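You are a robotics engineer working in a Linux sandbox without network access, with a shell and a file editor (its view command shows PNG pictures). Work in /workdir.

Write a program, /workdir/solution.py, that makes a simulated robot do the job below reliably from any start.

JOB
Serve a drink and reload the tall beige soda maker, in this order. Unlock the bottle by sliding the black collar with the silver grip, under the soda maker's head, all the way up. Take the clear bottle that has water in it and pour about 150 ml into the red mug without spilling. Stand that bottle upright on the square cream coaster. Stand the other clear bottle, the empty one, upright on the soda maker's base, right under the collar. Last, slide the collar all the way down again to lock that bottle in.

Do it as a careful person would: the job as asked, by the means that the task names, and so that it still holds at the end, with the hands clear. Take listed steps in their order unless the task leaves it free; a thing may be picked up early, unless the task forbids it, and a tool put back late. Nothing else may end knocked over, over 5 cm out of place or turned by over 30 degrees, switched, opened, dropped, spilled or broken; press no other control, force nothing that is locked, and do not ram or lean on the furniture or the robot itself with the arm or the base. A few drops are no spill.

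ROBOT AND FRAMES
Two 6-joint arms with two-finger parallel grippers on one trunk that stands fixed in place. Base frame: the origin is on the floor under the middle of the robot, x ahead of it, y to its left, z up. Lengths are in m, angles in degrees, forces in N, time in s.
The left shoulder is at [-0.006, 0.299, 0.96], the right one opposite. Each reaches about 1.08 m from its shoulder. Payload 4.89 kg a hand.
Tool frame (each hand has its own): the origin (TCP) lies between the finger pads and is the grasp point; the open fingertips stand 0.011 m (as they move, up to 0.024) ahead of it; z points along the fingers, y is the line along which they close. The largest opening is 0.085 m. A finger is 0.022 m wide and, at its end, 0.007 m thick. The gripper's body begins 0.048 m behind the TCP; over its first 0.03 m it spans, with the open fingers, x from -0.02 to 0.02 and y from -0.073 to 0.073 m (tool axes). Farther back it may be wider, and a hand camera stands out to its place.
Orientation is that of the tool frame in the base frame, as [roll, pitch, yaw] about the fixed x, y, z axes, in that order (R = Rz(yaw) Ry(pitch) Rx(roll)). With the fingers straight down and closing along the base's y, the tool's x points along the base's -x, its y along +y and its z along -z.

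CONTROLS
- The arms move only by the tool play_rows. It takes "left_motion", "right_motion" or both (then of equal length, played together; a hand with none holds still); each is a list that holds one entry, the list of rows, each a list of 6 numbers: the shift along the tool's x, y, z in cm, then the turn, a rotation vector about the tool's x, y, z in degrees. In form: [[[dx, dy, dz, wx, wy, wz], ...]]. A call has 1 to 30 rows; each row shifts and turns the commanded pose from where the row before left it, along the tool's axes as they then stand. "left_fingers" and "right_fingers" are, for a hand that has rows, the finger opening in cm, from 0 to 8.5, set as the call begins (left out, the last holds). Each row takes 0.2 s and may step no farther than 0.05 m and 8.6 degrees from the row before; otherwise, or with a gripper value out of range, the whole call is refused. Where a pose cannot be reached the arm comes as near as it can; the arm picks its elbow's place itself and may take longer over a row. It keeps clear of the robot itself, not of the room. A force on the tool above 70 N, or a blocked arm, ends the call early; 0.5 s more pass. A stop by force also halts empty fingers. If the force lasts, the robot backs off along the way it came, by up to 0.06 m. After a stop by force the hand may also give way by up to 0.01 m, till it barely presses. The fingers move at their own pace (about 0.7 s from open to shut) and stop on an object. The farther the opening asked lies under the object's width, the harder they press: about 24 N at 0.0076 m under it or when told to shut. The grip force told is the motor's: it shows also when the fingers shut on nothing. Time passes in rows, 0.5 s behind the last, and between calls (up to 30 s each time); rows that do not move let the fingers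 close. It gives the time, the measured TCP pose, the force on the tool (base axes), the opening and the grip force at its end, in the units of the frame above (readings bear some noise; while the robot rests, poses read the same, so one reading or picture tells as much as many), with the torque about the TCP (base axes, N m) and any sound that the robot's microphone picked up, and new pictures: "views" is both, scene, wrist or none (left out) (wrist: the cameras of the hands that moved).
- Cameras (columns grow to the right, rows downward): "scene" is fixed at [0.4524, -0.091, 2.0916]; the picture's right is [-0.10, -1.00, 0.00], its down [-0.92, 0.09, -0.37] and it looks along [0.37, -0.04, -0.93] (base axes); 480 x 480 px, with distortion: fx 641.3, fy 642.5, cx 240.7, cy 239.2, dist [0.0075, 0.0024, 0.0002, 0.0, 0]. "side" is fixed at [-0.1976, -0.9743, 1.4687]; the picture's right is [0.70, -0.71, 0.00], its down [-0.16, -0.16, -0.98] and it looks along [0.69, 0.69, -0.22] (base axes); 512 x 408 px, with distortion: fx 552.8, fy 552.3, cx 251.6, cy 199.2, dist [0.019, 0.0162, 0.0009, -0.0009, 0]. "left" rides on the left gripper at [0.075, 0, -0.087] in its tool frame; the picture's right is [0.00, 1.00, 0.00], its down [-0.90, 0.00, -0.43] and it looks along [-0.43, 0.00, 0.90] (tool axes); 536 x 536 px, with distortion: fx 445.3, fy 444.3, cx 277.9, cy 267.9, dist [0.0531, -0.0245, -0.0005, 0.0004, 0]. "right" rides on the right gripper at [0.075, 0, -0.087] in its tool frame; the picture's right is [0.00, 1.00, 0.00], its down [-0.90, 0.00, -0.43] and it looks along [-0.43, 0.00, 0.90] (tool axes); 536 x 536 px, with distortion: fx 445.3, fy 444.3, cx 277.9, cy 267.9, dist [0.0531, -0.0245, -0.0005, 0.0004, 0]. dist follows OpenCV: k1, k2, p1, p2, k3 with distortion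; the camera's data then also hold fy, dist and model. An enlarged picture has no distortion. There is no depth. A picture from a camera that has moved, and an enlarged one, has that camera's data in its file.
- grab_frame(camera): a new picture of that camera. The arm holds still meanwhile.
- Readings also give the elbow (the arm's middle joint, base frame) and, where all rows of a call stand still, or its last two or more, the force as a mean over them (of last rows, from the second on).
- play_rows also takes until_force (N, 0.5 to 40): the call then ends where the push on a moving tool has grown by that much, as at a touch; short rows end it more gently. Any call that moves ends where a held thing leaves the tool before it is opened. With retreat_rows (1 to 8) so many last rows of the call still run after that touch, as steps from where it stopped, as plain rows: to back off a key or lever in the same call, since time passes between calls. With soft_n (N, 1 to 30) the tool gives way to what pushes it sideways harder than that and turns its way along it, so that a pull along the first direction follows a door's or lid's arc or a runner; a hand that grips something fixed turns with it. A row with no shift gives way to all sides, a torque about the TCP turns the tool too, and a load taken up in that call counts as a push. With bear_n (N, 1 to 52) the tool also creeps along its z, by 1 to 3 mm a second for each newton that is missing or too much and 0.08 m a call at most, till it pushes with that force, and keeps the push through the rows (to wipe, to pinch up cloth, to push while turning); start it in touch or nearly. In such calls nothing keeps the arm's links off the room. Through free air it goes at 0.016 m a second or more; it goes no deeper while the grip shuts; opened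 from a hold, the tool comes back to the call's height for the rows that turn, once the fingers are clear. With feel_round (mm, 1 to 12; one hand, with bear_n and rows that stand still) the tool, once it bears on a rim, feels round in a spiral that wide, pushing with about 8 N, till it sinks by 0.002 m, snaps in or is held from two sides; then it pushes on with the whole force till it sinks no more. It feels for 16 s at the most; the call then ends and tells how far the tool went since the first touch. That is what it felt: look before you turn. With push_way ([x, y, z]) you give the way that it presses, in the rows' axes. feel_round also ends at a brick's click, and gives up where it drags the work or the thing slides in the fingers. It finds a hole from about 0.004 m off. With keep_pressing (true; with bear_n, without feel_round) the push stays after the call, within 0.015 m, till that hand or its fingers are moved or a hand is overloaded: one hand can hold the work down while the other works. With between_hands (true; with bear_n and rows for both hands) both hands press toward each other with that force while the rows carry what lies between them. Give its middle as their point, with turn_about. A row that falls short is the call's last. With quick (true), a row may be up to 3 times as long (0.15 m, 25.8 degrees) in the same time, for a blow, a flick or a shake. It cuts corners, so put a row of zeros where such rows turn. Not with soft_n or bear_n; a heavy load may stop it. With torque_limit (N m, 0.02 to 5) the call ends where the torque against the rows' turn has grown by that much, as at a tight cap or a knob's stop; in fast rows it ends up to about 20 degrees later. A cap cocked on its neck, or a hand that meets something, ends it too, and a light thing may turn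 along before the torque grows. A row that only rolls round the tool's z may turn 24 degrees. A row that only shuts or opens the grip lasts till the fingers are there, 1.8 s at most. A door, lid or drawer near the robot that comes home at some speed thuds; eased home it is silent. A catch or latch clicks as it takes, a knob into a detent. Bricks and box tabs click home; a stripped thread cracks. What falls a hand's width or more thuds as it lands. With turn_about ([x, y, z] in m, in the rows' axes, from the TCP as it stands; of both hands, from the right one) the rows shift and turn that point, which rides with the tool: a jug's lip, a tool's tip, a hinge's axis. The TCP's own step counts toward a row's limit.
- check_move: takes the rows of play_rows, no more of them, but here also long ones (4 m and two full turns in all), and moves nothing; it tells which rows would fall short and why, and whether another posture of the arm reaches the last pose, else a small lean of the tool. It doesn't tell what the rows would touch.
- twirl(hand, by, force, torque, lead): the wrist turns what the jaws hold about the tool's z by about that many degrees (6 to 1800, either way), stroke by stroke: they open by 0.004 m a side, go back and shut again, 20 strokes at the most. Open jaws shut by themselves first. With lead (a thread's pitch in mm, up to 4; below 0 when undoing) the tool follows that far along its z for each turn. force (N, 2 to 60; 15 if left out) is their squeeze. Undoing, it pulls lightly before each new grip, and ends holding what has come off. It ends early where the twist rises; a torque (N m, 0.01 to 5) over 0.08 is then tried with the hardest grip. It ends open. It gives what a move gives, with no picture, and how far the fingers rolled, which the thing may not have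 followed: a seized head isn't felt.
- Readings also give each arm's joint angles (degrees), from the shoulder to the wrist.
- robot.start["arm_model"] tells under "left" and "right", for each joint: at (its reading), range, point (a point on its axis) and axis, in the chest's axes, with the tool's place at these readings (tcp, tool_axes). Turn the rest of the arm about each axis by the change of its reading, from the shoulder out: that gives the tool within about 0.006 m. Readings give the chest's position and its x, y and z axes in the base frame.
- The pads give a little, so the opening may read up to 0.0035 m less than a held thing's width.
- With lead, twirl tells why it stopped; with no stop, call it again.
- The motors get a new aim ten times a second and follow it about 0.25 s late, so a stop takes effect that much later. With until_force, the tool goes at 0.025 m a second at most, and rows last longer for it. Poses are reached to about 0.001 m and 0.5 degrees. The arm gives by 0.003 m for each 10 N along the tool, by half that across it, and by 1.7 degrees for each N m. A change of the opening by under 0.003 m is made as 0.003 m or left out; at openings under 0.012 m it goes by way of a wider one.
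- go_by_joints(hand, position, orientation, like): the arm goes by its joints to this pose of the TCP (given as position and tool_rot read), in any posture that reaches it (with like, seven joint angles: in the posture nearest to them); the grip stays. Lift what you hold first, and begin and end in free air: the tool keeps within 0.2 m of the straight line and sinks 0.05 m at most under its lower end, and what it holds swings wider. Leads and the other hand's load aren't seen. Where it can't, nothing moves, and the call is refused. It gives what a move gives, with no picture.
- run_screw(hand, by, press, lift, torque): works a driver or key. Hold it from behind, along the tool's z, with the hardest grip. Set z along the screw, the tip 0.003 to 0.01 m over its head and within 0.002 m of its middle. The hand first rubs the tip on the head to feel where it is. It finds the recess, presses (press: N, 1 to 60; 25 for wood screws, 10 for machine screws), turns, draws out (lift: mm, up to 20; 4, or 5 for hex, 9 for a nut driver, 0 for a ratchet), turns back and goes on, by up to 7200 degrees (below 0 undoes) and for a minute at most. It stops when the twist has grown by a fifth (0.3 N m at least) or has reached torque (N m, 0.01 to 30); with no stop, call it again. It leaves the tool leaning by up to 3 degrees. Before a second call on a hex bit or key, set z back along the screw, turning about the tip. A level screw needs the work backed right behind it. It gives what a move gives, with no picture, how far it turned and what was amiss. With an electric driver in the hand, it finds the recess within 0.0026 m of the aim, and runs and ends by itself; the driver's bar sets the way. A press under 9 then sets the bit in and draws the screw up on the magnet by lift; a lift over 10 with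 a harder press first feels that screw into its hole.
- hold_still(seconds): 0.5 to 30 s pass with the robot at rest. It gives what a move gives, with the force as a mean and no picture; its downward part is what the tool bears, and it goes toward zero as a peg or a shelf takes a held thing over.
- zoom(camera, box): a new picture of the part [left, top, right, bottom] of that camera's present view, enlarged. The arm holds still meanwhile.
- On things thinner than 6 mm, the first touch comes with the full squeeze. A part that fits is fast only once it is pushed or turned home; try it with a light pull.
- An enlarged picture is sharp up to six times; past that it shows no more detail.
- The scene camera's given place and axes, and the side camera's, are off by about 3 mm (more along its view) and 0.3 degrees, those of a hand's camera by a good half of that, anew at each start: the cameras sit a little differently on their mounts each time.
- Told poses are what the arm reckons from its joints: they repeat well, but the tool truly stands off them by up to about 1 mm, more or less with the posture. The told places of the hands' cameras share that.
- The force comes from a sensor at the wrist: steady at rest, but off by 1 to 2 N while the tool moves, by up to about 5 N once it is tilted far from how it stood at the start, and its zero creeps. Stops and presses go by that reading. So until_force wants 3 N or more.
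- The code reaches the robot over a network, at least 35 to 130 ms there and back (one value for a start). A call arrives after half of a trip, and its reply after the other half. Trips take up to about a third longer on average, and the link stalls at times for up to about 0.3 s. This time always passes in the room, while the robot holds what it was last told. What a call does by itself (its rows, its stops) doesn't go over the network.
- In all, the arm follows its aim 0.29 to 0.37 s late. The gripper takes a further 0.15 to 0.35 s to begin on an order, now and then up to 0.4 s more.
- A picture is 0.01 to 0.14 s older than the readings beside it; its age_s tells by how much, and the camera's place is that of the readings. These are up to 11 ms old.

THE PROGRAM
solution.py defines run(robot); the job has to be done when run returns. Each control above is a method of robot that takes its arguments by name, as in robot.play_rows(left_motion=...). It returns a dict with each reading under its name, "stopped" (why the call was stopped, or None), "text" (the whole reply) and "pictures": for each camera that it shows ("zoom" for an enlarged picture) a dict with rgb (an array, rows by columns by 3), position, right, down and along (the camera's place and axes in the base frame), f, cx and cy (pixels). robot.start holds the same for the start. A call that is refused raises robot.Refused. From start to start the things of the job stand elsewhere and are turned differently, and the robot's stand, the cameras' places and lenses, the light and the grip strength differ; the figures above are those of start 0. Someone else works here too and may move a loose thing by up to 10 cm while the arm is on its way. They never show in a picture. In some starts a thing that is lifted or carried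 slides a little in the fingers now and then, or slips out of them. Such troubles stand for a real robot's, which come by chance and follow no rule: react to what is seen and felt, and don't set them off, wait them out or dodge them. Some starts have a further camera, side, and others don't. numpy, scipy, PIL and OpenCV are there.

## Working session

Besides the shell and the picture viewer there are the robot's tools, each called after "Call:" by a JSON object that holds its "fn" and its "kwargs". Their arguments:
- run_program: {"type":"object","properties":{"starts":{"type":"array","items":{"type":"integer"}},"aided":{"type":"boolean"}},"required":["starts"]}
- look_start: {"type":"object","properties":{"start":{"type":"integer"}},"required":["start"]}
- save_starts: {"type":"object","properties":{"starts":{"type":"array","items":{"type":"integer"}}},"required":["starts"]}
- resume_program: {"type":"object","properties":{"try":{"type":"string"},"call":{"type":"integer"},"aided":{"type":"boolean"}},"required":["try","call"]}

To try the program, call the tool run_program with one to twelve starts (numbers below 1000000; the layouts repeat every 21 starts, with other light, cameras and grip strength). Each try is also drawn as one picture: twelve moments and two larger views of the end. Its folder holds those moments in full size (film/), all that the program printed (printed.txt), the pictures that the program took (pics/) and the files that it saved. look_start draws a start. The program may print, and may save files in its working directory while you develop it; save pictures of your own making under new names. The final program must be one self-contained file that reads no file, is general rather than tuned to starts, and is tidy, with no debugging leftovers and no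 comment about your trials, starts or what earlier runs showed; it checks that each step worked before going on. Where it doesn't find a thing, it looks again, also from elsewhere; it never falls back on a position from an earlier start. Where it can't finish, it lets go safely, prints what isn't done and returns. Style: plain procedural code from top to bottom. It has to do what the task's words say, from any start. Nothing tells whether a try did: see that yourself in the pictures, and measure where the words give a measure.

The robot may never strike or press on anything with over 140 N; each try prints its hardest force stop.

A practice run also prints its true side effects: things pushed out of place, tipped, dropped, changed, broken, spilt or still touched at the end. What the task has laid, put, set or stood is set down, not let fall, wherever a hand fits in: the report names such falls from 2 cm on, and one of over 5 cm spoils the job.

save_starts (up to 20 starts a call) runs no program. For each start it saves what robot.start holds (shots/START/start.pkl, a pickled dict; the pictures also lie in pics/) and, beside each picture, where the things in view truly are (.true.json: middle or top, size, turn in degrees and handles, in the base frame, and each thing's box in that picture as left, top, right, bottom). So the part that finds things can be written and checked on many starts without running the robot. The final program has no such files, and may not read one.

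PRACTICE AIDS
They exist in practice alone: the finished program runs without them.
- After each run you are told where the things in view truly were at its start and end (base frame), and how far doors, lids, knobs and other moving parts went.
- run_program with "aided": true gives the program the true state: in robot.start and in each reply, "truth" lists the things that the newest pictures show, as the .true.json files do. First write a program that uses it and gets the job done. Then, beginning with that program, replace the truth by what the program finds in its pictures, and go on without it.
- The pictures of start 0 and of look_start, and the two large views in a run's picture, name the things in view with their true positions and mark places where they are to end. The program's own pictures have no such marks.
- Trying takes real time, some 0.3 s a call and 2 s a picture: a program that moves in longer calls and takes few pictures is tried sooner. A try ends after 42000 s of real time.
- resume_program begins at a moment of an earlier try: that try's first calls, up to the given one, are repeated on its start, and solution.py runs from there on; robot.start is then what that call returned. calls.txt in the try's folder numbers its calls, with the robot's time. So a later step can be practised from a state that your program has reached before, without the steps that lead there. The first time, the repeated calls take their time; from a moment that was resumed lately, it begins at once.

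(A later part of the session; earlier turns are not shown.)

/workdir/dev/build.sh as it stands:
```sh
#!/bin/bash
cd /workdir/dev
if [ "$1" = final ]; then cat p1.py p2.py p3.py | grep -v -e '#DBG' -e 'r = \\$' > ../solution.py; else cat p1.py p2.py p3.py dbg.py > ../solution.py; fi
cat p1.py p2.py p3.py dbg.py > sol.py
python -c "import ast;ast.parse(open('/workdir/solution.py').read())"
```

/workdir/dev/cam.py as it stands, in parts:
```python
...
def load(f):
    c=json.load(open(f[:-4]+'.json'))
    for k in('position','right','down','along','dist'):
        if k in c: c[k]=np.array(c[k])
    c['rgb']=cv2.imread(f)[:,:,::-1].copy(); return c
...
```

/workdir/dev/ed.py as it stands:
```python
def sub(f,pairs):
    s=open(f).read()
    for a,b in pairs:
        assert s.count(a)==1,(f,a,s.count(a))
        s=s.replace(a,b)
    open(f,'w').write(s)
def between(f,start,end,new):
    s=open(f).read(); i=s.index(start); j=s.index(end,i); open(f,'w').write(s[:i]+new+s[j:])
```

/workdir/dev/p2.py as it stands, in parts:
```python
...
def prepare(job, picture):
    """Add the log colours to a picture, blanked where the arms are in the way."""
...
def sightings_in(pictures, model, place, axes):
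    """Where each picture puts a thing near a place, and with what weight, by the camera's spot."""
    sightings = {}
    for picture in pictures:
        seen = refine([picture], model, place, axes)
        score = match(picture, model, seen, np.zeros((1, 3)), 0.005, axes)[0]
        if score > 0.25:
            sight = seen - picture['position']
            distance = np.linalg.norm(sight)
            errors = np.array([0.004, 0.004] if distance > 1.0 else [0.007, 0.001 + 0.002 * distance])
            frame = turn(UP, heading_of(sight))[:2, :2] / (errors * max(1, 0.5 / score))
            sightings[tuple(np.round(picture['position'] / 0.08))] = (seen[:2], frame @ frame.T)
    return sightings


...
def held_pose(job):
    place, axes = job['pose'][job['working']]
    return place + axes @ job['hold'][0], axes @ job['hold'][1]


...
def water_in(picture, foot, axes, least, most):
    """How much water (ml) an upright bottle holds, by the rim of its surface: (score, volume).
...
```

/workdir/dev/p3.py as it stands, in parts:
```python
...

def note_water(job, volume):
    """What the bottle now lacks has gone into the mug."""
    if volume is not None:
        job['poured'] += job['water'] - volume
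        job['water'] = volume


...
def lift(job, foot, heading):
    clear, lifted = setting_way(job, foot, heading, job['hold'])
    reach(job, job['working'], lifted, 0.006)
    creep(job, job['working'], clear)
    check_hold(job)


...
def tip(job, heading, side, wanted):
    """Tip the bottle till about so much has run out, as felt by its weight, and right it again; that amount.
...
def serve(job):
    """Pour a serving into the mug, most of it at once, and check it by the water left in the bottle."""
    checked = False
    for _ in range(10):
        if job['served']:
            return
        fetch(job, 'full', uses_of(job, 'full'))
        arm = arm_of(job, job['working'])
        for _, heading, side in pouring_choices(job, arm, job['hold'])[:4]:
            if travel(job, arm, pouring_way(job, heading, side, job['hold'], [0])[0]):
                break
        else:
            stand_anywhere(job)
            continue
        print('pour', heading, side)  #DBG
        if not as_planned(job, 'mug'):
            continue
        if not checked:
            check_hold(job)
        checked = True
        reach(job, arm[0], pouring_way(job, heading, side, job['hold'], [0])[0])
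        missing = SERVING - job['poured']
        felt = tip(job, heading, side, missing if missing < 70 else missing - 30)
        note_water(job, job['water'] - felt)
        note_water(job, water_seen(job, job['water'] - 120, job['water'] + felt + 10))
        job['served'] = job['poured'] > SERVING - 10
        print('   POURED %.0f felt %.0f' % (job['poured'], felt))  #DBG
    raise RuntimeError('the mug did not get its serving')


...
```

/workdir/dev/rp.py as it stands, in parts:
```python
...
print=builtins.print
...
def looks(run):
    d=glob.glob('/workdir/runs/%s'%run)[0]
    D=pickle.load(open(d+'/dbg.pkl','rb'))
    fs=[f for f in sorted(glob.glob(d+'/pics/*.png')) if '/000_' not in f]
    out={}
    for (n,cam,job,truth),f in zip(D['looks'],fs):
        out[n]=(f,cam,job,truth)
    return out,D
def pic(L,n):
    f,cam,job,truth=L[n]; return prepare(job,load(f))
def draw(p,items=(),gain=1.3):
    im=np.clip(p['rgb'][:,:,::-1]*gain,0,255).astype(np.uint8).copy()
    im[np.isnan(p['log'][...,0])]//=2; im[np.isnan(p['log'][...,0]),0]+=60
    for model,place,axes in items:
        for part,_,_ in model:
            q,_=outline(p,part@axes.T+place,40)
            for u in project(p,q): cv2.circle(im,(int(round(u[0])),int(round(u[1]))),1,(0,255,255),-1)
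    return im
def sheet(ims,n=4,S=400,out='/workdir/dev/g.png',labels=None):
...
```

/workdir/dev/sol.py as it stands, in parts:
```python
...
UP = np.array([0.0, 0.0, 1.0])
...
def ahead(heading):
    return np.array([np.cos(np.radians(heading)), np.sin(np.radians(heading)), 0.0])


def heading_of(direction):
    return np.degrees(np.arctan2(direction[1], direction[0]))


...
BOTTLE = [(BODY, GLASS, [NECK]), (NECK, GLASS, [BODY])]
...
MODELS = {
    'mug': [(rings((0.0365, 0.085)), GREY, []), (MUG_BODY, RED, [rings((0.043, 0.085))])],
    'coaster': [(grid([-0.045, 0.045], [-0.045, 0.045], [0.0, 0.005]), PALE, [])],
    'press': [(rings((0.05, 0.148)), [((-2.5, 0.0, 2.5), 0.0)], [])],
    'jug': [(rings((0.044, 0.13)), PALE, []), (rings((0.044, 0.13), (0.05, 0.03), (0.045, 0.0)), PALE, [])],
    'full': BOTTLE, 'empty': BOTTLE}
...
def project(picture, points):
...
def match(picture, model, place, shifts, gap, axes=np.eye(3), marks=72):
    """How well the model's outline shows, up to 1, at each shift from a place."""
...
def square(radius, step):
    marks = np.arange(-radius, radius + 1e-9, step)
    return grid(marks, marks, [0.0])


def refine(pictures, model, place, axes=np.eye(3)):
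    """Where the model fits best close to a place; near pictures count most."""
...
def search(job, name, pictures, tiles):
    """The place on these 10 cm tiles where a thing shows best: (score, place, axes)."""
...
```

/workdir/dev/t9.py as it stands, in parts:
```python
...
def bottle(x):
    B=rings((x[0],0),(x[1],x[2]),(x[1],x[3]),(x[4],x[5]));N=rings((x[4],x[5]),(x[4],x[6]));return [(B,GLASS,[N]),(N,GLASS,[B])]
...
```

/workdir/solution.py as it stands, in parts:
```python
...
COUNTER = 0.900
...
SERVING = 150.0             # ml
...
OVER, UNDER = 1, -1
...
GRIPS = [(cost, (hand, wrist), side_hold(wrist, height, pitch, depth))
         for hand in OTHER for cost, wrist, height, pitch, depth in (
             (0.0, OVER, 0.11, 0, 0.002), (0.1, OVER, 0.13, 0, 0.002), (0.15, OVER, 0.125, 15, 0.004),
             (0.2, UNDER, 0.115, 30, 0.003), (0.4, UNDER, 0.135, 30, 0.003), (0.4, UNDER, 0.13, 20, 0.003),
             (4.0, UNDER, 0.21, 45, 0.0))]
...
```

View /workdir/runs/025_start432/film.png

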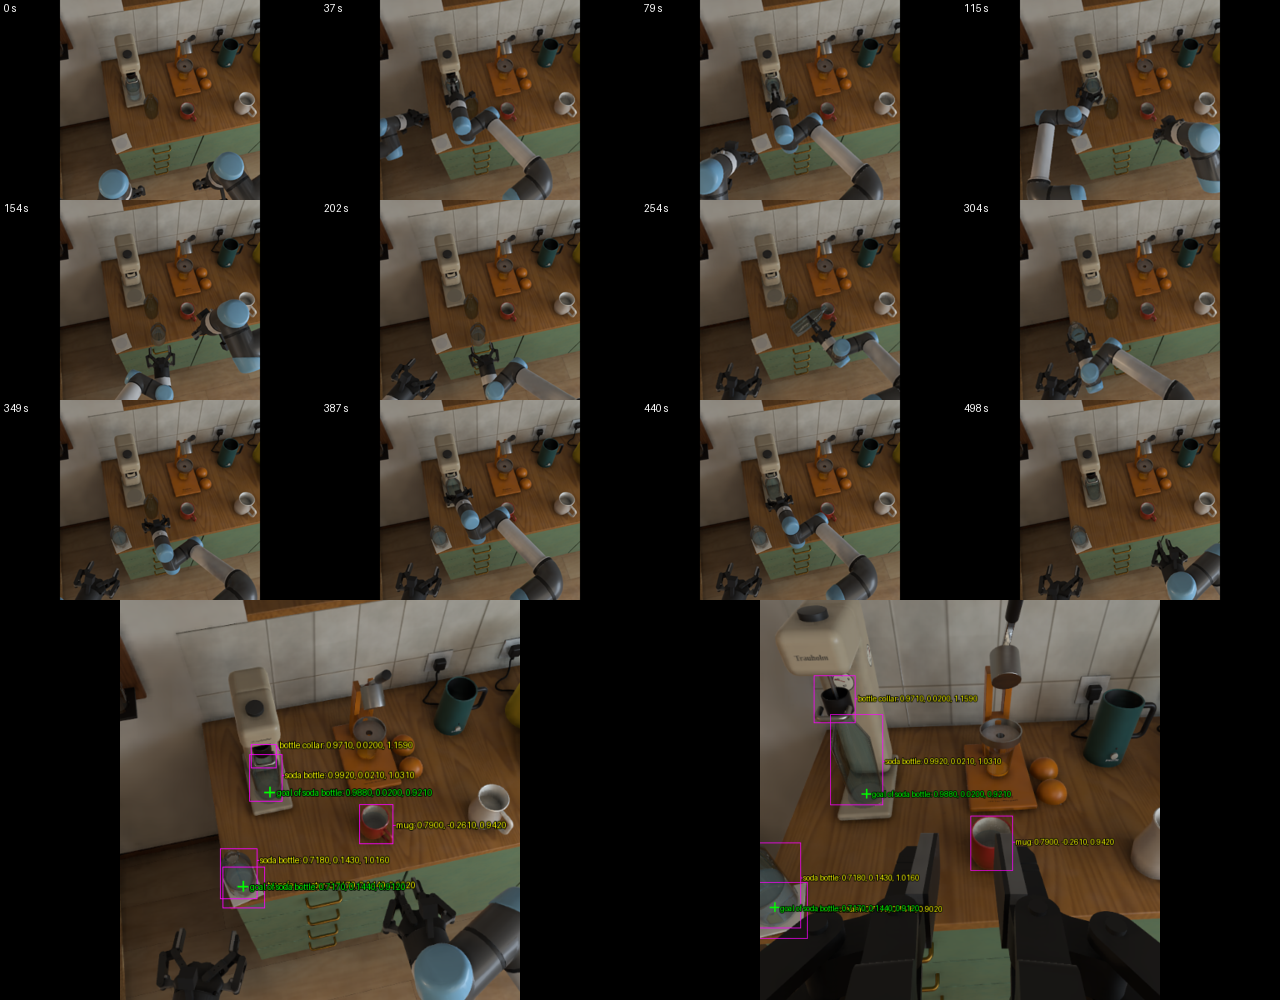

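```bash
cd /workdir/dev; ./build.sh
```

```text
(no output)
```

Call:
{"fn": "run_program", "kwargs": {"starts": [432,435,421], "aided": true}}

```text
start 432: the program ran to its end; ended at 408 s after 220 calls; force stops 0; side effects: none; picture: runs/026_start432/film.png
truly, at the start (base frame, m): bottle collar middle [0.971, 0.02, 1.159], slid to 0.046 (shut 0.0, open 0.046); soda bottle middle [0.988, 0.02, 1.031], turned 0.0 degrees; mug middle [0.79, -0.261, 0.942], turned -153.0 degrees; transfer coaster middle [0.717, 0.144, 0.902], turned -169.0 degrees; soda bottle middle [0.855, -0.056, 1.011], turned 78.0 degrees; soda maker seat top [0.988, 0.02, 0.921], turned -90.0 degrees
truly, at the end (base frame, m): bottle collar middle [0.971, 0.02, 1.159], slid to 0.046 (shut 0.0, open 0.046); soda bottle middle [0.716, 0.143, 1.016], turned 43.0 degrees; mug middle [0.79, -0.261, 0.942], turned -153.0 degrees; transfer coaster middle [0.717, 0.144, 0.902], turned -169.0 degrees; soda bottle middle [0.991, 0.021, 1.031], turned 86.0 degrees; soda maker seat top [0.988, 0.02, 0.921], turned -90.0 degrees
truly, parts that move: bottle collar slides from 0 (shut) to 46 (open) mm: 46 at the start, -0 to 46 on the way, 46 at the end; soda maker gas key slides from 0 (shut) to 8 (open) mm: -0 at the start, -0 to -0 on the way, -0 at the end; citrus press lever turns from 0 (shut) to 60 (open) degrees: -0 at the start, -0 to -0 on the way, -0 at the end; baking counter first fourth drawer slides from 0 (shut) to 432 (open) mm: 0 at the start, 0 to 0 on the way, 0 at the end; coffee mill crank turns from 0 (shut) to 360 (open) degrees: -0 at the start, -0 to -0 on the way, -0 at the end; baking counter first third drawer slides from 0 (shut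) to 432 (open) mm: 0 at the start, 0 to 0 on the way, 0 at the end
Trouble: the left hand was stopped in row 7 (left hand): the force on the tool changed by as much as was asked; the commanded pose now lies on the row's line, as far along as the tool got.
   !! set down 0.0768 [0.   0.   0.03] False
   !! JUMP full    #68 score 1.49 [0.55 0.39 0.57] [ 0.69 -0.12  0.9 ] [ 0.71 -0.12  0.9 ] err [3. 0.] kept [3.2 0.3]
Done: about 163 ml served, and the soda maker is reloaded.
calls 220 looks 79 t 408.4 cpu 47

start 435: the program ran to its end; ended at 441 s after 241 calls; force stops 0; side effects: none; picture: runs/026_start435/film.png
truly, at the start (base frame, m): bottle collar middle [0.968, 0.151, 1.159], slid to 0.046 (shut 0.0, open 0.046); soda bottle middle [0.985, 0.151, 1.031], turned 0.0 degrees; mug middle [0.699, 0.017, 0.942], turned -172.0 degrees; transfer coaster middle [0.705, 0.153, 0.902], turned -122.0 degrees; soda bottle middle [0.922, -0.03, 1.011], turned 106.0 degrees; soda maker seat top [0.985, 0.151, 0.921], turned -90.0 degrees
truly, at the end (base frame, m): bottle collar middle [0.969, 0.151, 1.159], slid to 0.046 (shut 0.0, open 0.046); soda bottle middle [0.7, 0.151, 1.016], turned 8.0 degrees; mug middle [0.699, 0.017, 0.942], turned -172.0 degrees; transfer coaster middle [0.705, 0.153, 0.902], turned -122.0 degrees; soda bottle middle [0.989, 0.151, 1.031], turned 49.0 degrees; soda maker seat top [0.985, 0.151, 0.921], turned -90.0 degrees
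truly, parts that move: bottle collar slides from 0 (shut) to 46 (open) mm: 46 at the start, 0 to 46 on the way, 46 at the end; soda maker gas key slides from 0 (shut) to 8 (open) mm: -0 at the start, -0 to -0 on the way, -0 at the end; citrus press lever turns from 0 (shut) to 60 (open) degrees: -0 at the start, -0 to -0 on the way, -0 at the end; baking counter first fourth drawer slides from 0 (shut) to 432 (open) mm: 0 at the start, 0 to 0 on the way, 0 at the end; coffee mill crank turns from 0 (shut) to 360 (open) degrees: -0 at the start, -0 to -0 on the way, -0 at the end; baking counter first third drawer slides from 0 (shut) to 432 (open) mm: 0 at the start, 0 to 0 on the way, 0 at the end; milk frother key slides from 0 (shut) to 3 (open) mm: -0 at the start, -0 to -0 on the way, -0 at the end
   !! JUMP full    #108 score 0.93 [0.45 0.19 0.14] [0.71  0.15  0.905] [0.728 0.152 0.905] err [ 5.6 -0.6] kept [13.6  0.8]
   !! MOVED full [0.714 0.151 1.016] [0.718 0.151 1.016] 0.0 0.0 call 114
Done: about 151 ml served, and the soda maker is reloaded.
calls 241 looks 88 t 441.4 cpu 55

start 421: the program ran to its end; ended at 308 s after 166 calls; force stops 0; side effects: none; picture: runs/026_start421/film.png
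truly, at the start (base frame, m): bottle collar middle [0.908, 0.07, 1.159], slid to 0.046 (shut 0.0, open 0.046); soda bottle middle [0.925, 0.07, 1.031], turned 0.0 degrees; mug middle [0.717, -0.392, 0.942], turned -91.0 degrees; transfer coaster middle [0.704, 0.066, 0.902], turned -62.0 degrees; soda bottle middle [0.796, -0.081, 1.011], turned -129.0 degrees; soda maker seat top [0.925, 0.07, 0.921], turned -90.0 degrees
truly, at the end (base frame, m): bottle collar middle [0.908, 0.07, 1.159], slid to 0.046 (shut 0.0, open 0.046); soda bottle middle [0.705, 0.067, 1.016], turned 16.0 degrees; mug middle [0.717, -0.392, 0.942], turned -91.0 degrees; transfer coaster middle [0.704, 0.066, 0.902], turned -62.0 degrees; soda bottle middle [0.927, 0.069, 1.031], turned -106.0 degrees; soda maker seat top [0.925, 0.07, 0.921], turned -90.0 degrees
truly, parts that move: bottle collar slides from 0 (shut) to 46 (open) mm: 46 at the start, -0 to 46 on the way, 46 at the end; soda maker gas key slides from 0 (shut) to 8 (open) mm: -0 at the start, -0 to -0 on the way, -0 at the end; citrus press lever turns from 0 (shut) to 60 (open) degrees: -0 at the start, -0 to -0 on the way, -0 at the end; baking counter first fourth drawer slides from 0 (shut) to 432 (open) mm: 0 at the start, 0 to 0 on the way, 0 at the end; coffee mill crank turns from 0 (shut) to 360 (open) degrees: -0 at the start, -0 to -0 on the way, -0 at the end; baking counter first third drawer slides from 0 (shut) to 432 (open) mm: 0 at the start, 0 to 0 on the way, 0 at the end; milk frother key slides from 0 (shut) to 3 (open) mm: -0 at the start, -0 to -0 on the way, -0 at the end
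Done: about 146 ml served, and the soda maker is reloaded.
calls 166 looks 58 t 308.1 cpu 39
```

```bash
cd /workdir; cp dev/final_v1.py solution.py; sed -n '/^take full/,/^stand full coaster/p' runs/026_start432/log.txt | cut -c1-170 | head -32; echo -----; sed -n '/^take full/,/^take empty/p' runs/026_start435/log.txt | cut -c1-170 | grep -v -e "log \["
```

```text
take full ('left', 1) 0 -30.0 [ 0.69 -0.06  0.9 ]
   full    #44 score 1.18 [0.25 0.39 0.39] n 5 err [0.1 0.7] kept [2.1 0.1] 
   water 468 score 0.47 #48
Trouble: the left hand was stopped in row 7 (left hand): the force on the tool changed by as much as was asked; the commanded pose now lies on the row's line, as far alon
   !! set down 0.0768 [0.   0.   0.03] False
stand full None -7.5
   maker   #57 score 1.36 [0.00 0.50 0.72] n 4 err [ 2.2 -0.1] kept [ 1.5 -0.4] 
   water 279 score 0.25 #58
   hold #58 slide 41.5 height 152 w 0.076 left [0.7, 0.7, 0.9] tilt 9
   touch stopped in row 11  foot 3.4 [0.6, -2.0, -5.9]
   water 488 score 0.25 #62
   POURED by touch -20
   !! JUMP full    #68 score 1.49 [0.55 0.39 0.57] [ 0.69 -0.12  0.9 ] [ 0.71 -0.12  0.9 ] err [3. 0.] kept [3.2 0.3]
take full ('right', 1) 0 0.0 None
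   full    #78 score 1.43 [0.47 0.25 0.56] n 4 err [3.2 0.3] kept [ 3.  -0.2] 
   water 463 score 0.40 #82
   water 465 score 0.37 #85
   hold #85 slide -0.5 height 110 w 0.0784 left [-2.1, 0.8, 0.2] tilt 0
pour 22.5 1
   NOT FOUND mug     #89 score 0.36 [0.38 0.00 -0.02] [ 0.783 -0.184  0.9  ] [ 0.80782013 -0.25192019  0.9       ]
   mug     #93 score 1.65 [0.82 0.02 0.67] n 8 err [0.1 2.7] kept [ 0.1 -2.4] handle 210.0 -153.0 
   water 458 score 0.32 #96
   hold #96 slide 1.0 height 111 w 0.0784 left [-1.8, 0.5, 1.0] tilt 0
   brink mug 1.21 5 #101
   tilt 80.4 -> 87.5 wanted 140 208.6 886.8501529051988
   log [(1.1, 848.1), (2.3, 816.5), (3.4, 795.1), (4.5, 781.9), (5.6, 773.7), (6.8, 767.6), (7.9, 761.5), (9.0, 758.4), (10.1, 757.4), (11.2, 751.3)] missing -6
   water 306 score 0.22 #114
   POURED 137 felt 146
pour 22.5 1
   NOT FOUND mug     #119 score 0.36 [0.38 0.00 -0.02] [ 0.788 -0.189  0.9  ] [ 0.80782013 -0.25192019  0.9       ]
   mug     #123 score 1.64 [0.81 -0.01 0.69] n 8 err [0.1 2.6] kept [ 0.1 -2.4] handle 210.0 -153.0 
   brink mug 1.09 5 #130
-----
take full ('left', 1) 0 0.0 None
   full    #50 score 0.99 [0.25 0.11 0.49] n 5 err [-2.4 -0.4] kept [-1.1 -1.1] 
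   empty   #50 score 1.02 [0.00 0.55 0.32] n 4 err [10.2 -3.3] kept [ 5.8 -3.5] ASIDE
   water 409 score 0.43 #54
   water 411 score 0.33 #57
   hold #57 slide -0.5 height 110 w 0.076 left [1.8, 0.2, -0.4] tilt 0
pour 0.0 -1
   mug     #64 score 0.83 [0.00 0.00 0.68] n 4 err [1.6 2.1] kept [ 1.4 -3. ] handle 187.5 -172.0 
   empty   #64 score 1.00 [0.32 0.11 0.43] n 5 err [5.8 1.5] kept [ 5.6 -2.6] ASIDE
   water 406 score 0.38 #65
   hold #65 slide 0.5 height 110 w 0.076 left [1.5, -0.3, -0.2] tilt 0
   brink mug 1.46 0 #70
   tilt 82.2 -> 88.7 wanted 120 144.6 581.0397553516821
   water 281 score 0.26 #76
   POURED 128 felt 108
pour 0.0 -1
   mug     #80 score 0.86 [0.00 0.00 0.71] n 4 err [1.4 2. ] kept [ 1.5 -2.9] handle 187.5 -172.0 
   brink mug 1.45 0 #85
   tilt 86.4 -> 89.8 wanted 22 169.5 479.1029561671764
   water 219 score 0.26 #90
   POURED 189 felt 35
stand full coaster 0.0
   coaster #97 score 0.92 [0.00 0.66 0.10] n 5 err [ 4.5 -2.5] kept [ 4.6 -2.6] 
   water 211 score 0.28 #98
   hold #98 slide 1.8 height 112 w 0.076 left [2.6, -0.5, -5.1] tilt 1
   touch stopped in row 16  foot 5.9 [-0.4, -0.8, -3.9]
   touch stopped in row 4 ( foot 5.9 [-0.6, -0.8, -4.1]
   water 258 score 0.23 #103
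   POURED by touch 151
   !! JUMP full    #108 score 0.93 [0.45 0.19 0.14] [0.71  0.15  0.905] [0.728 0.152 0.905] err [ 5.6 -0.6] kept [13.6  0.8]
   empty   #108 score 0.99 [0.39 0.11 0.34] n 6 err [10.4 -2.3] kept [ 6.2 -2. ] ASIDE
take full ('left', 1) 0 -7.5 None
   full    #112 score 0.95 [0.28 0.14 0.38] n 2 err [13.6  0.8] kept [14.1 -1.1] 
   empty   #112 score 1.11 [0.45 0.10 0.40] n 6 err [ 6.2 -2. ] kept [ 5.6 -2.1] ASIDE
   !! MOVED full [0.714 0.151 1.016] [0.718 0.151 1.016] 0.0 0.0 call 114
   water 243 score 0.24 #116
   water 245 score 0.23 #119
   hold #119 slide -0.5 height 110 w 0.0785 left [-10.5, -0.5, -0.7] tilt 0
stand full coaster 0.0
   coaster #123 score 0.90 [0.00 0.68 0.07] n 6 err [ 4.9 -6.7] kept [ 5.1 -1.7] 
   water 243 score 0.23 #124
   hold #124 slide 0.0 height 110 w 0.0785 left [-10.1, -0.7, -0.1] tilt 0
   touch stopped in row 19  foot 0.7 [-0.5, -1.0, -4.0]
   water 243 score 0.19 #128
   POURED by touch 151
   full    #133 score 1.18 [0.37 0.33 0.33] n 4 err [10.1  0.3] kept [9.8 1. ] 
   empty   #133 score 0.97 [0.32 0.10 0.40] n 6 err [ 5.6 -2.1] kept [ 6. -2.] ASIDE
take empty ('right', 1) 0 30.0 [ 0.75 -0.18  0.9 ]
```

```bash
cd /workdir/dev; cat > t44.py <<'E'
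from rp import *
ims=[]
for run,n,tr in (('026_start435',108,(0.714,0.151)),('026_start435',133,(0.700,0.151)),('024_start318',118,(0.725,0.131)),('024_start321',138,(0.707,0.141))):
    L,D=looks(run);job=L[n][2];ps=[pic(L,k) for k in (n-2,n-1,n)]
    true=np.r_[tr,0.905]
    sc,place,axes=search(job,'full',ps,job['full']+square(0.1,0.1));pl=refine(ps,BOTTLE,place)
    print(run,n,'coarse',1000*(place-true)[:2],'joint',1000*(pl-true)[:2])
    for p in ps:
        s=refine([p],BOTTLE,pl);d=ahead(heading_of(true-p['position']))
        print('   along %.1f side %.1f score %.2f dist %.2f head %.0f'%(1000*(s-true)@d,1000*np.cross(d,s-true)[2],match(p,BOTTLE,s,np.zeros((1,3)),0.005)[0],np.linalg.norm(true-p['position']),heading_of(d)))
        if len(ims)<6 and n in(108,118):
            im=draw(p,[(BOTTLE,s,I)]);u=project(p,true+0.1*UP);h=int(min(260,0.17*p['f']/np.linalg.norm(true-p['position'])))
            x,y=[int(np.clip(v,h,m-h)) for v,m in zip(u,im.shape[1::-1])];ims.append(im[y-h:y+h,x-h:x+h])
sheet(ims,3,450)
E
python t44.py
```

```text
026_start435 108 coarse [ 5.606 -0.595] joint [8.606 2.105]
   along 4.1 side 0.6 score 0.45 dist 0.26 head 0
   along 1.6 side -8.5 score 0.20 dist 0.75 head 57
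   along 16.8 side 0.5 score 0.45 dist 1.18 head 4
026_start435 133 coarse [10.083  0.287] joint [4.383 0.887]
   along 3.2 side 0.9 score 0.38 dist 0.25 head -0
   along 2.2 side -5.9 score 0.36 dist 0.75 head 58
   along 14.7 side 0.9 score 0.41 dist 1.18 head 5
024_start318 118 coarse [7.433 3.499] joint [-0.067  1.999]
   along -1.0 side 2.3 score 0.36 dist 0.25 head 0
   along 3.1 side 1.2 score 0.15 dist 0.74 head 54
   along 11.9 side -1.0 score 0.40 dist 1.18 head 1
024_start321 138 coarse [7.083 3.878] joint [1.983 2.378]
   along 2.0 side 2.4 score 0.42 dist 0.25 head 0
   along 2.2 side -0.2 score 0.02 dist 0.74 head 57
   along 17.9 side -6.3 score 0.32 dist 1.19 head 62
```

View /workdir/dev/g.png

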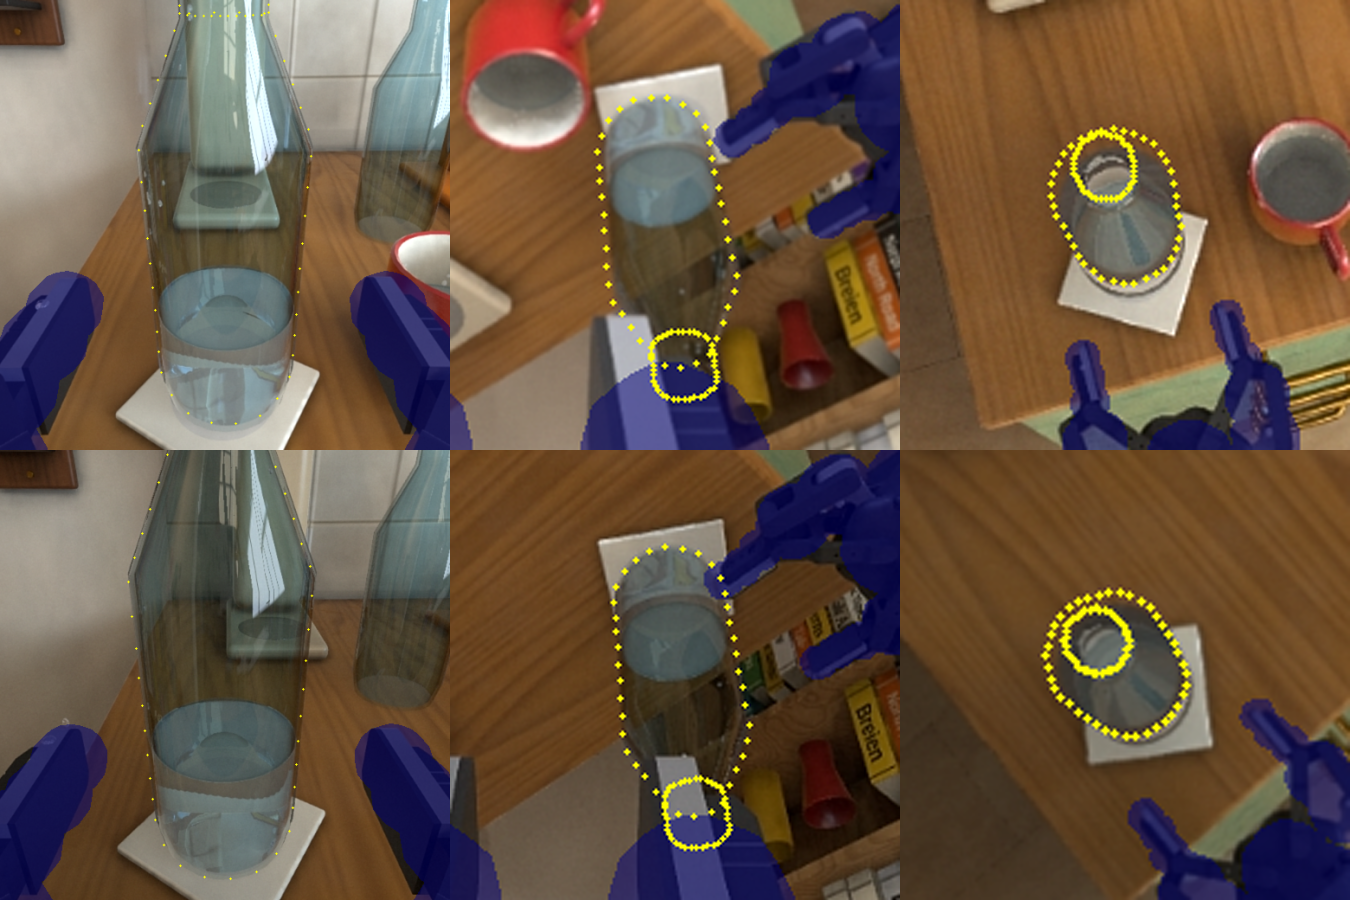

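```bash
cd /workdir/dev; cat > t45.py <<'E'
from rp import *
out=[]
for d in sorted(glob.glob('/workdir/runs/01[78]_*')+glob.glob('/workdir/runs/02[236]*'))[int(sys.argv[1])::2]:
    run=d.split('/')[-1]
    try: L,D=looks(run)
    except Exception: continue
    T=open(d+'/log.txt').read()
    for m in re.finditer(r'^ +(?:!! JUMP )?(full|empty|coaster|mug) +#(\d+) score[^\n]*kept \[[^\]]*\](?![^\n]*ASIDE)',T,re.M):
        name,n=m.group(1),int(m.group(2))
        if not all(k in L for k in (n-2,n-1,n)) or L[n][1]!='scene': continue
        job=L[n][2];tr=[t for k in (n-2,n-1,n) for t in L[k][3]]
        if name in('full','empty'):
            ts=[t for t in tr if t['name']=='soda bottle' and t['tilt']<2]
            if not ts: continue
            t=min(ts,key=lambda t:np.linalg.norm(np.array(t['centre'][:2])-job[name][:2]) if name in job else t['foot_top_z'][0])
            true=np.r_[t['centre'][:2],t['foot_top_z'][0]]
        elif name=='coaster': true=[np.r_[t['centre'][:2],.9] for t in tr if t['name']=='transfer coaster'][0]
        else: true=[np.r_[t['centre'][:2],.9]-0.02*ahead(t['yaw']) for t in tr if t['name']=='mug'][0]
        ps=[pic(L,k) for k in (n-2,n-1,n)];model=MODELS[name]
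        sc,place,axes=search(job,name,ps,[true+[0.002,0.001,0]]);pl=refine(ps,model,place,axes)
        for p in ps:
            s=refine([p],model,pl,axes);dd=ahead(heading_of(true-p['position']))
            out.append((name,round(true[2],3),np.linalg.norm(true-p['position']),1000*(s-true)@dd,1000*np.cross(dd,s-true)[2],match(p,model,s,np.zeros((1,3)),0.005,axes)[0],run,n))
pickle.dump(out,open('sg%s.pkl'%sys.argv[1],'wb'))
E
(python t45.py 0 & python t45.py 1; wait); python - <<'E'
import pickle,numpy as np
O=pickle.load(open('/workdir/dev/sg0.pkl','rb'))+pickle.load(open('/workdir/dev/sg1.pkl','rb'))
O=[o for o in O if o[5]>0.25]
for key in sorted({(o[0],round(o[1]*200)/200) for o in O}):
    for lo,hi in((0,.35),(.35,1),(1,2)):
        A=np.array([o[3:6] for o in O if (o[0],round(o[1]*200)/200)==key and lo<o[2]<=hi])
        if len(A): print(key,hi,len(A),'along %.1f±%.1f max %.0f side %.1f±%.1f max %.0f score %.2f'%(A[:,0].mean(),A[:,0].std(),abs(A[:,0]).max(),A[:,1].mean(),A[:,1].std(),abs(A[:,1]).max(),A[:,2].mean()))
E
```

```text
('coaster', 0.9) 1 81 along 0.1±2.5 max 8 side -0.8±2.6 max 8 score 0.77
('coaster', 0.9) 2 44 along 1.0±4.4 max 11 side -0.2±4.1 max 14 score 0.79
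('empty', 0.9) 0.35 32 along 4.1±2.9 max 10 side 0.2±2.0 max 5 score 0.45
('empty', 0.9) 1 86 along 1.6±4.1 max 12 side -0.1±2.5 max 7 score 0.57
('empty', 0.9) 2 53 along 2.7±4.4 max 11 side -0.1±4.1 max 14 score 0.45
('empty', 0.92) 0.35 25 along 4.6±2.7 max 11 side -0.1±1.8 max 3 score 0.43
('empty', 0.92) 1 26 along 2.0±3.6 max 11 side 1.1±2.5 max 6 score 0.62
('empty', 0.92) 2 16 along -2.8±5.9 max 11 side 0.1±4.7 max 10 score 0.36
('full', 0.9) 0.35 32 along 1.0±3.1 max 9 side -0.0±1.2 max 3 score 0.32
('full', 0.9) 1 23 along -0.5±3.4 max 7 side 0.3±2.1 max 6 score 0.47
('full', 0.9) 2 33 along 0.1±3.6 max 8 side 0.7±4.0 max 8 score 0.50
('full', 0.905) 0.35 28 along 4.2±3.2 max 13 side 0.1±1.5 max 4 score 0.38
('full', 0.905) 1 25 along 2.0±2.6 max 8 side 0.5±2.8 max 7 score 0.47
('full', 0.905) 2 28 along 8.2±6.4 max 17 side 0.2±4.1 max 11 score 0.38
('full', 0.92) 0.35 10 along 3.1±3.1 max 12 side 0.6±1.4 max 3 score 0.27
('full', 0.92) 1 29 along -1.0±3.9 max 12 side -0.3±3.0 max 8 score 0.50
('full', 0.92) 2 21 along -6.5±6.5 max 17 side 0.3±4.6 max 10 score 0.35
('mug', 0.9) 1 82 along 2.0±3.6 max 11 side -0.6±3.1 max 9 score 0.70
('mug', 0.9) 2 100 along 0.7±3.4 max 8 side 1.9±3.9 max 11 score 0.54
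```

```bash
cd /workdir/dev; python - <<'E'
from ed import *
sub('p2.py',[("""            errors = np.array([0.004, 0.004] if distance > 1.0 else [0.007, 0.001 + 0.002 * distance])
""","""            from_above = [0.011 if place[2] > COUNTER else 0.004, 0.004]      # glass shows badly on a pale base
            errors = np.array(from_above if distance > 1.0 else [0.007, 0.001 + 0.002 * distance])
""")])
sub('p3.py',[('''    """What the bottle now lacks has gone into the mug."""
    if volume is not None:
        job['poured'] += job['water'] - volume
''','''    """Once the pouring has begun, what the bottle now lacks has gone into the mug."""
    if volume is not None:
        job['poured'] += job['water'] - volume if job['poured'] else 0.0
'''),
("""                job['water'] = volume
                lift(""","""                note_water(job, volume)
                lift("""),
("""        note_water(job, job['water'] - felt)
""","""        job['water'], job['poured'] = job['water'] - felt, job['poured'] + felt
""")])
E
./build.sh; cp final_v1.py ../solution.py
cat > t46.py <<'E'
from rp import *
for run in sys.argv[1:]:
    print(run)
    for f in sorted(glob.glob('/workdir/runs/%s/pics/*_left.png'%run))[5:]:
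        p=load(f);C=np.c_[p['right'],p['down'],p['along']];R=C@np.linalg.inv(np.array([[0,1,0],[-.9026,0,-.4305],[-.4305,0,.9026]]).T)
        tcp=p['position']-R@[0.075,0,-0.087]
        if R[2,0]<0.99 or tcp[2]>1.2: continue
        job={'pose':{'left':(tcp,R),'right':(np.array([0.3,-0.5,1.5]),R)},'opening':{'left':0.078,'right':0.085},'wrist':{'left':OVER,'right':UNDER},'working':'left','hold':GRIPS[0][2]}
        q=prepare(job,p);s,v=water_in(q,*held_pose(job),150,660)
        if s>0.13: print('  ',f[-12:-9],tcp.round(3),'water %.0f score %.2f'%(v,s),'foot %.1f'%(1000*(held_pose(job)[0][2]-0.9)))
E
python t46.py 025_start435 025_start421
```

```text
025_start435
   066 [0.979 0.151 1.031] water 406 score 0.41 foot 20.7
   070 [0.88  0.15  1.058] water 279 score 0.28 foot 48.3
   075 [ 0.716 -0.081  1.151] water 284 score 0.28 foot 140.6
   078 [ 0.716 -0.081  1.151] water 284 score 0.27 foot 140.6
   095 [ 0.716 -0.081  1.15 ] water 152 score 0.21 foot 139.6
   099 [0.702 0.152 1.101] water 152 score 0.22 foot 90.8
   103 [0.702 0.152 1.101] water 152 score 0.22 foot 90.8
   107 [0.705 0.151 1.044] water 150 score 0.21 foot 34.4
   111 [0.704 0.151 1.102] water 150 score 0.22 foot 92.4
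   116 [ 0.717 -0.081  1.15 ] water 152 score 0.22 foot 140.0
   119 [ 0.717 -0.081  1.15 ] water 152 score 0.22 foot 140.0
   133 [ 0.716 -0.081  1.154] water 157 score 0.16 foot 144.4
   137 [0.706 0.15  1.105] water 150 score 0.16 foot 95.3
   140 [0.705 0.15  1.105] water 150 score 0.16 foot 95.3
   145 [0.706 0.151 1.044] water 150 score 0.15 foot 34.4
   195 [ 0.746 -0.179  1.069] water 663 score 0.16 foot 58.7
025_start421
   062 [0.924 0.073 1.031] water 429 score 0.40 foot 20.6
   066 [0.827 0.099 1.059] water 429 score 0.37 foot 48.8
   073 [ 0.627 -0.396  1.122] water 431 score 0.32 foot 112.1
   076 [ 0.627 -0.396  1.122] water 431 score 0.32 foot 112.1
   092 [ 0.627 -0.396  1.123] water 313 score 0.26 foot 113.0
   095 [ 0.627 -0.396  1.122] water 313 score 0.26 foot 112.3
   108 [ 0.628 -0.395  1.123] water 284 score 0.27 foot 112.6
   113 [0.705 0.068 1.073] water 291 score 0.28 foot 62.9
   116 [0.705 0.068 1.073] water 288 score 0.26 foot 62.8
   120 [0.704 0.069 1.016] water 293 score 0.25 foot 5.9
```

```bash
cd /workdir/dev; sed -i 's/q=prepare(job,p);s,v/note_slide(job,0.029);q=prepare(job,p);s,v/' t46.py; python t46.py 025_start435; grep -n -v grab_frame ../runs/025_start435/calls.txt | cut -d: -f2 | sed -n '48,92p' | sed 's/ s play_rows/p/; s/ s hold_still/h/' | tr '\n' ';'
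```

```text
025_start435
   066 [0.979 0.151 1.031] water 538 score 0.44 foot -8.3
   070 [0.88  0.15  1.058] water 411 score 0.27 foot 19.3
   075 [ 0.716 -0.081  1.151] water 415 score 0.28 foot 111.6
   078 [ 0.716 -0.081  1.151] water 415 score 0.27 foot 111.6
   095 [ 0.716 -0.081  1.15 ] water 275 score 0.22 foot 110.6
   099 [0.702 0.152 1.101] water 275 score 0.22 foot 61.8
   103 [0.702 0.152 1.101] water 275 score 0.22 foot 61.8
   107 [0.705 0.151 1.044] water 268 score 0.22 foot 5.4
   111 [0.704 0.151 1.102] water 282 score 0.22 foot 63.4
   116 [ 0.717 -0.081  1.15 ] water 279 score 0.22 foot 111.0
   119 [ 0.717 -0.081  1.15 ] water 275 score 0.22 foot 111.0
   133 [ 0.716 -0.081  1.154] water 234 score 0.20 foot 115.4
   137 [0.706 0.15  1.105] water 234 score 0.19 foot 66.3
   140 [0.705 0.15  1.105] water 234 score 0.19 foot 66.3
   145 [0.706 0.151 1.044] water 234 score 0.19 foot 5.4
65 147.3p;69 150.1p;70 151.2h;71 152.3h;72 153.5h;73 154.6h;74 155.7h;75 156.8h;76 164.0p;78 168.4p;79 171.0p;80 172.6p;85 175.4p;86 177.5p;87 180.7p;89 183.8p;90 185.9p;92 191.4p;93 194.1p;94 195.7p;99 198.7p;100 204.3p;104 206.7p;105 207.8h;106 209.0h;107 210.1h;108 211.2h;109 212.4h;110 219.0p;112 223.1p;113 225.7p;114 227.3p;119 230.4p;120 232.4p;121 235.9p;122 237.2p;124 239.4p;125 242.0p;129 247.8p;130 251.6p;131 256.4 s go_by_joints;132 261.7p;136 264.2p;137 268.4p;138 270.2p;
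```

```bash
cd /workdir/dev; python - <<'E'
from ed import *
sub('p3.py',[("""        missing = SERVING - job['poured']
        felt = tip(job, heading, side, missing if missing < 70 else missing - 30)
""","""        felt = tip(job, heading, side, 0.8 * (SERVING - job['poured']))
"""),('''"""Pour a serving into the mug, most of it at once, and check it by the water left in the bottle."""''',
'''"""Pour a serving into the mug, each time most of what is missing, and check it by the water left."""''')])
E
./build.sh; cp final_v1.py ../solution.py; sed -n '176,236p' ../runs/025_start432/calls.txt | sed 's/ s play_rows/p/; s/ s hold_still/h/; s/ s grab_frame/G/' | tr '\n' ';'; cat > t47.py <<'E'
from rp import *
fs=[f for f in sorted(glob.glob('/workdir/runs/025_start432/pics/*.png')) if '/000_' not in f]
ns=[int(l.split()[0]) for l in open('/workdir/runs/025_start432/calls.txt') if 'grab' in l or 'zoom' in l]
F=dict(zip(ns,fs));want=[n for n in ns if 184<n<234 and 'scene' not in F[n]]
print(want)
for n in want:
    if 'right' in F[n]:
        p=load(F[n]);C=np.c_[p['right'],p['down'],p['along']];R=C@np.linalg.inv(np.array([[0,1,0],[-.9026,0,-.4305],[-.4305,0,.9026]]).T)
        print(n,(p['position']-R@[0.075,0,-0.087]).round(3),R[:,2].round(2))
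sheet([np.clip(load(F[n])['rgb'][:,:,::-1]*1.4,0,255).astype(np.uint8) for n in want],6,300,labels=want)
E
python t47.py
```

```text
176 348.3p;177 348.4G;178 348.5G;179 348.7G;180 350.9p;181 355.2p;182 357.7p;183 360.1p;184 362.3p;185 362.4G;186 362.6G;187 365.6p;188 367.4p;189 367.5G;190 367.7G;191 367.8G;192 370.0p;193 370.1G;194 370.3G;195 373.2p;196 378.3p;197 379.9h;198 381.3p;199 383.3p;200 386.1p;201 386.5G;202 386.6G;203 386.8G;204 391.9p;205 393.2p;206 394.4p;207 400.4p;208 400.5G;209 400.6G;210 400.8G;211 402.9p;212 407.1p;213 409.6p;214 412.2p;215 417.5p;216 417.6G;217 417.8G;218 419.1p;219 420.6p;220 420.7G;221 420.8G;222 421.0G;223 423.2p;224 423.3G;225 423.5G;226 424.7p;227 429.8p;228 434.6p;229 436.4p;230 439.2p;231 439.4G;232 439.5G;233 439.6G;234 446.0p;235 447.6p;236 449.9p;[185, 186, 189, 190, 193, 194, 201, 202, 208, 209, 216, 217, 220, 221, 224, 225, 231, 232]
186 [ 0.856 -0.057  1.074] [ 0.87 -0.   -0.5 ]
190 [0.887 0.007 1.065] [ 0.86  0.11 -0.5 ]
194 [0.887 0.006 1.065] [ 0.86  0.12 -0.5 ]
202 [0.904 0.01  1.114] [ 0.86  0.11 -0.51]
209 [0.904 0.008 1.036] [ 0.86  0.11 -0.5 ]
217 [0.882 0.005 1.064] [ 0.86  0.12 -0.5 ]
221 [0.888 0.007 1.063] [ 0.86  0.12 -0.5 ]
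225 [0.888 0.007 1.063] [ 0.86  0.12 -0.5 ]
232 [0.908 0.01  1.035] [ 0.86  0.11 -0.5 ]
```

View /workdir/dev/g.png

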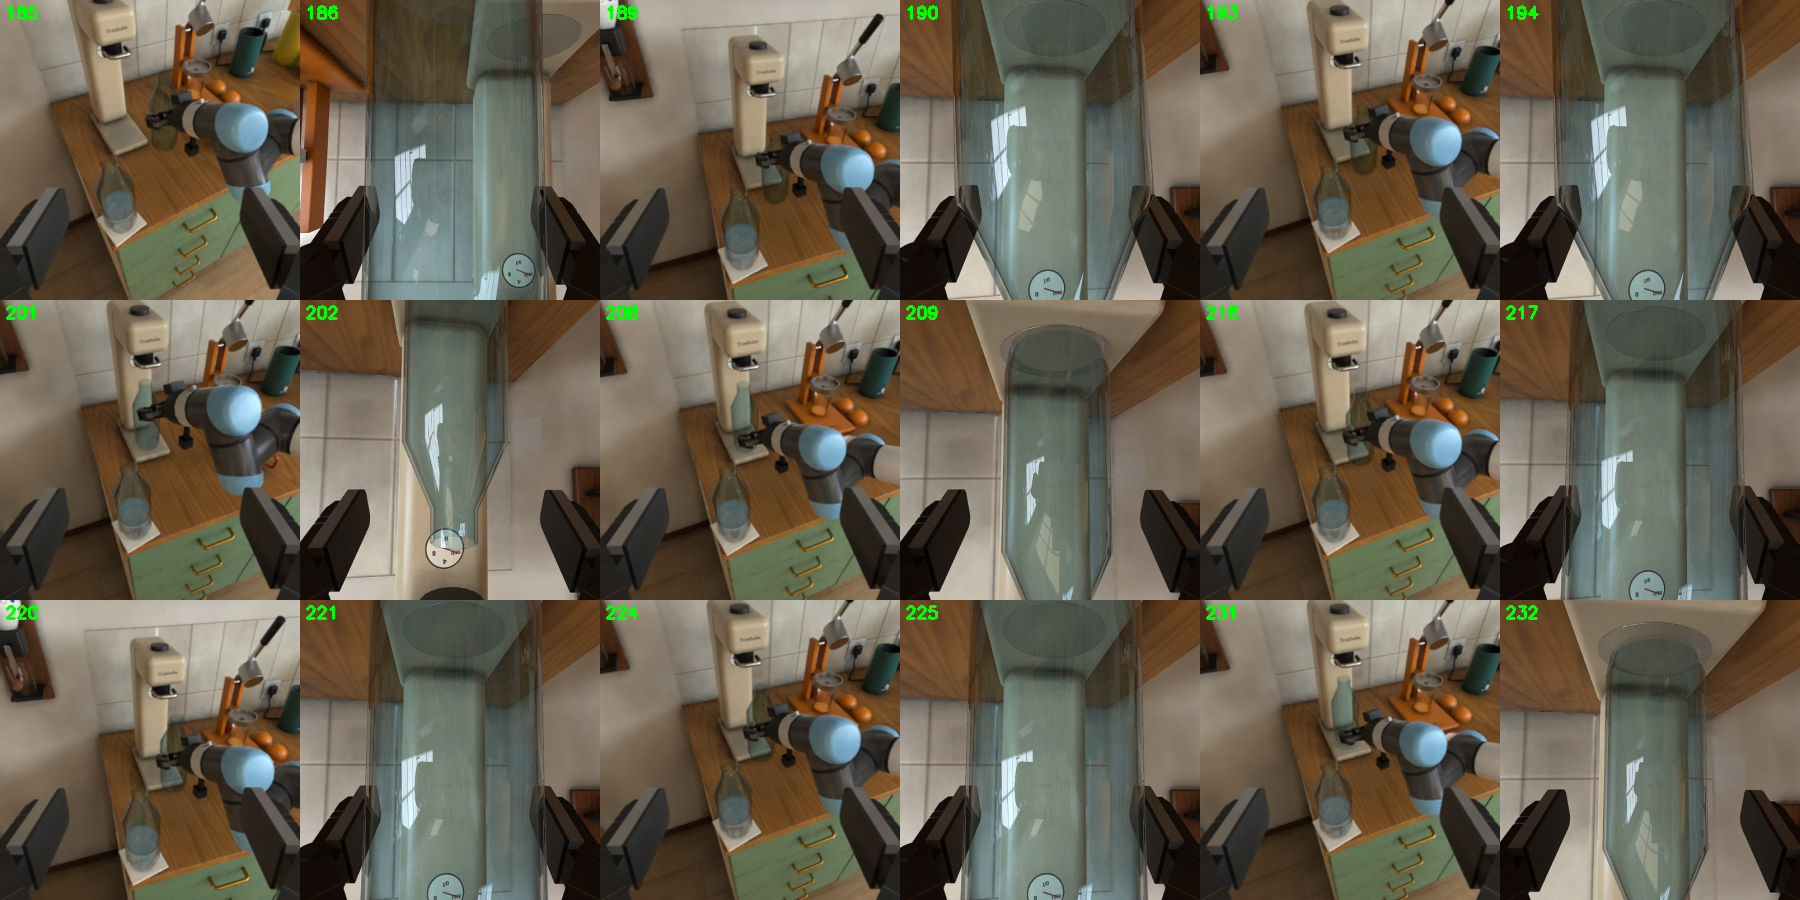

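```bash
cd /workdir/dev; sed -n '62,112p' ../runs/025_start432/calls.txt | sed 's/ s play_rows/p/; s/ s hold_still/h/; s/ s grab_frame/G/' | tr '\n' ';'; sed -i 's/184<n<234/66<n<106/' t47.py; python t47.py
```

```text
62 141.6p;63 146.4p;64 146.5G;65 149.0p;66 151.8p;67 153.8p;68 154.0G;69 154.2G;70 154.3G;71 159.6p;72 164.2p;73 169.2 s go_by_joints;74 173.4p;75 175.5p;76 175.6G;77 175.8G;78 175.9G;79 178.7p;80 182.9p;81 185.4p;82 185.6G;83 190.6p;84 191.9p;85 193.5h;86 195.2p;87 196.5p;88 198.3p;89 201.1p;90 201.3G;91 201.4G;92 201.5G;93 205.7p;94 207.8p;95 209.0p;96 214.7p;97 217.0p;98 217.1G;99 217.2G;100 217.4G;101 219.9p;102 224.1p;103 226.6p;104 226.8G;105 231.0p;106 233.2p;107 233.3G;108 236.4p;109 236.6G;110 236.7G;111 236.8G;112 239.6p;[68, 69, 76, 77, 82, 90, 91, 98, 99, 104]
69 [ 0.519 -0.186  1.421] [ 0.24  0.11 -0.97]
77 [ 0.608 -0.061  1.011] [ 1.  0. -0.]
82 [ 0.688 -0.06   1.011] [ 1. -0. -0.]
91 [ 0.61  -0.06   1.038] [ 1. -0.  0.]
99 [ 0.609 -0.058  1.011] [ 1. -0. -0.]
104 [ 0.69  -0.059  1.011] [1. 0. 0.]
```

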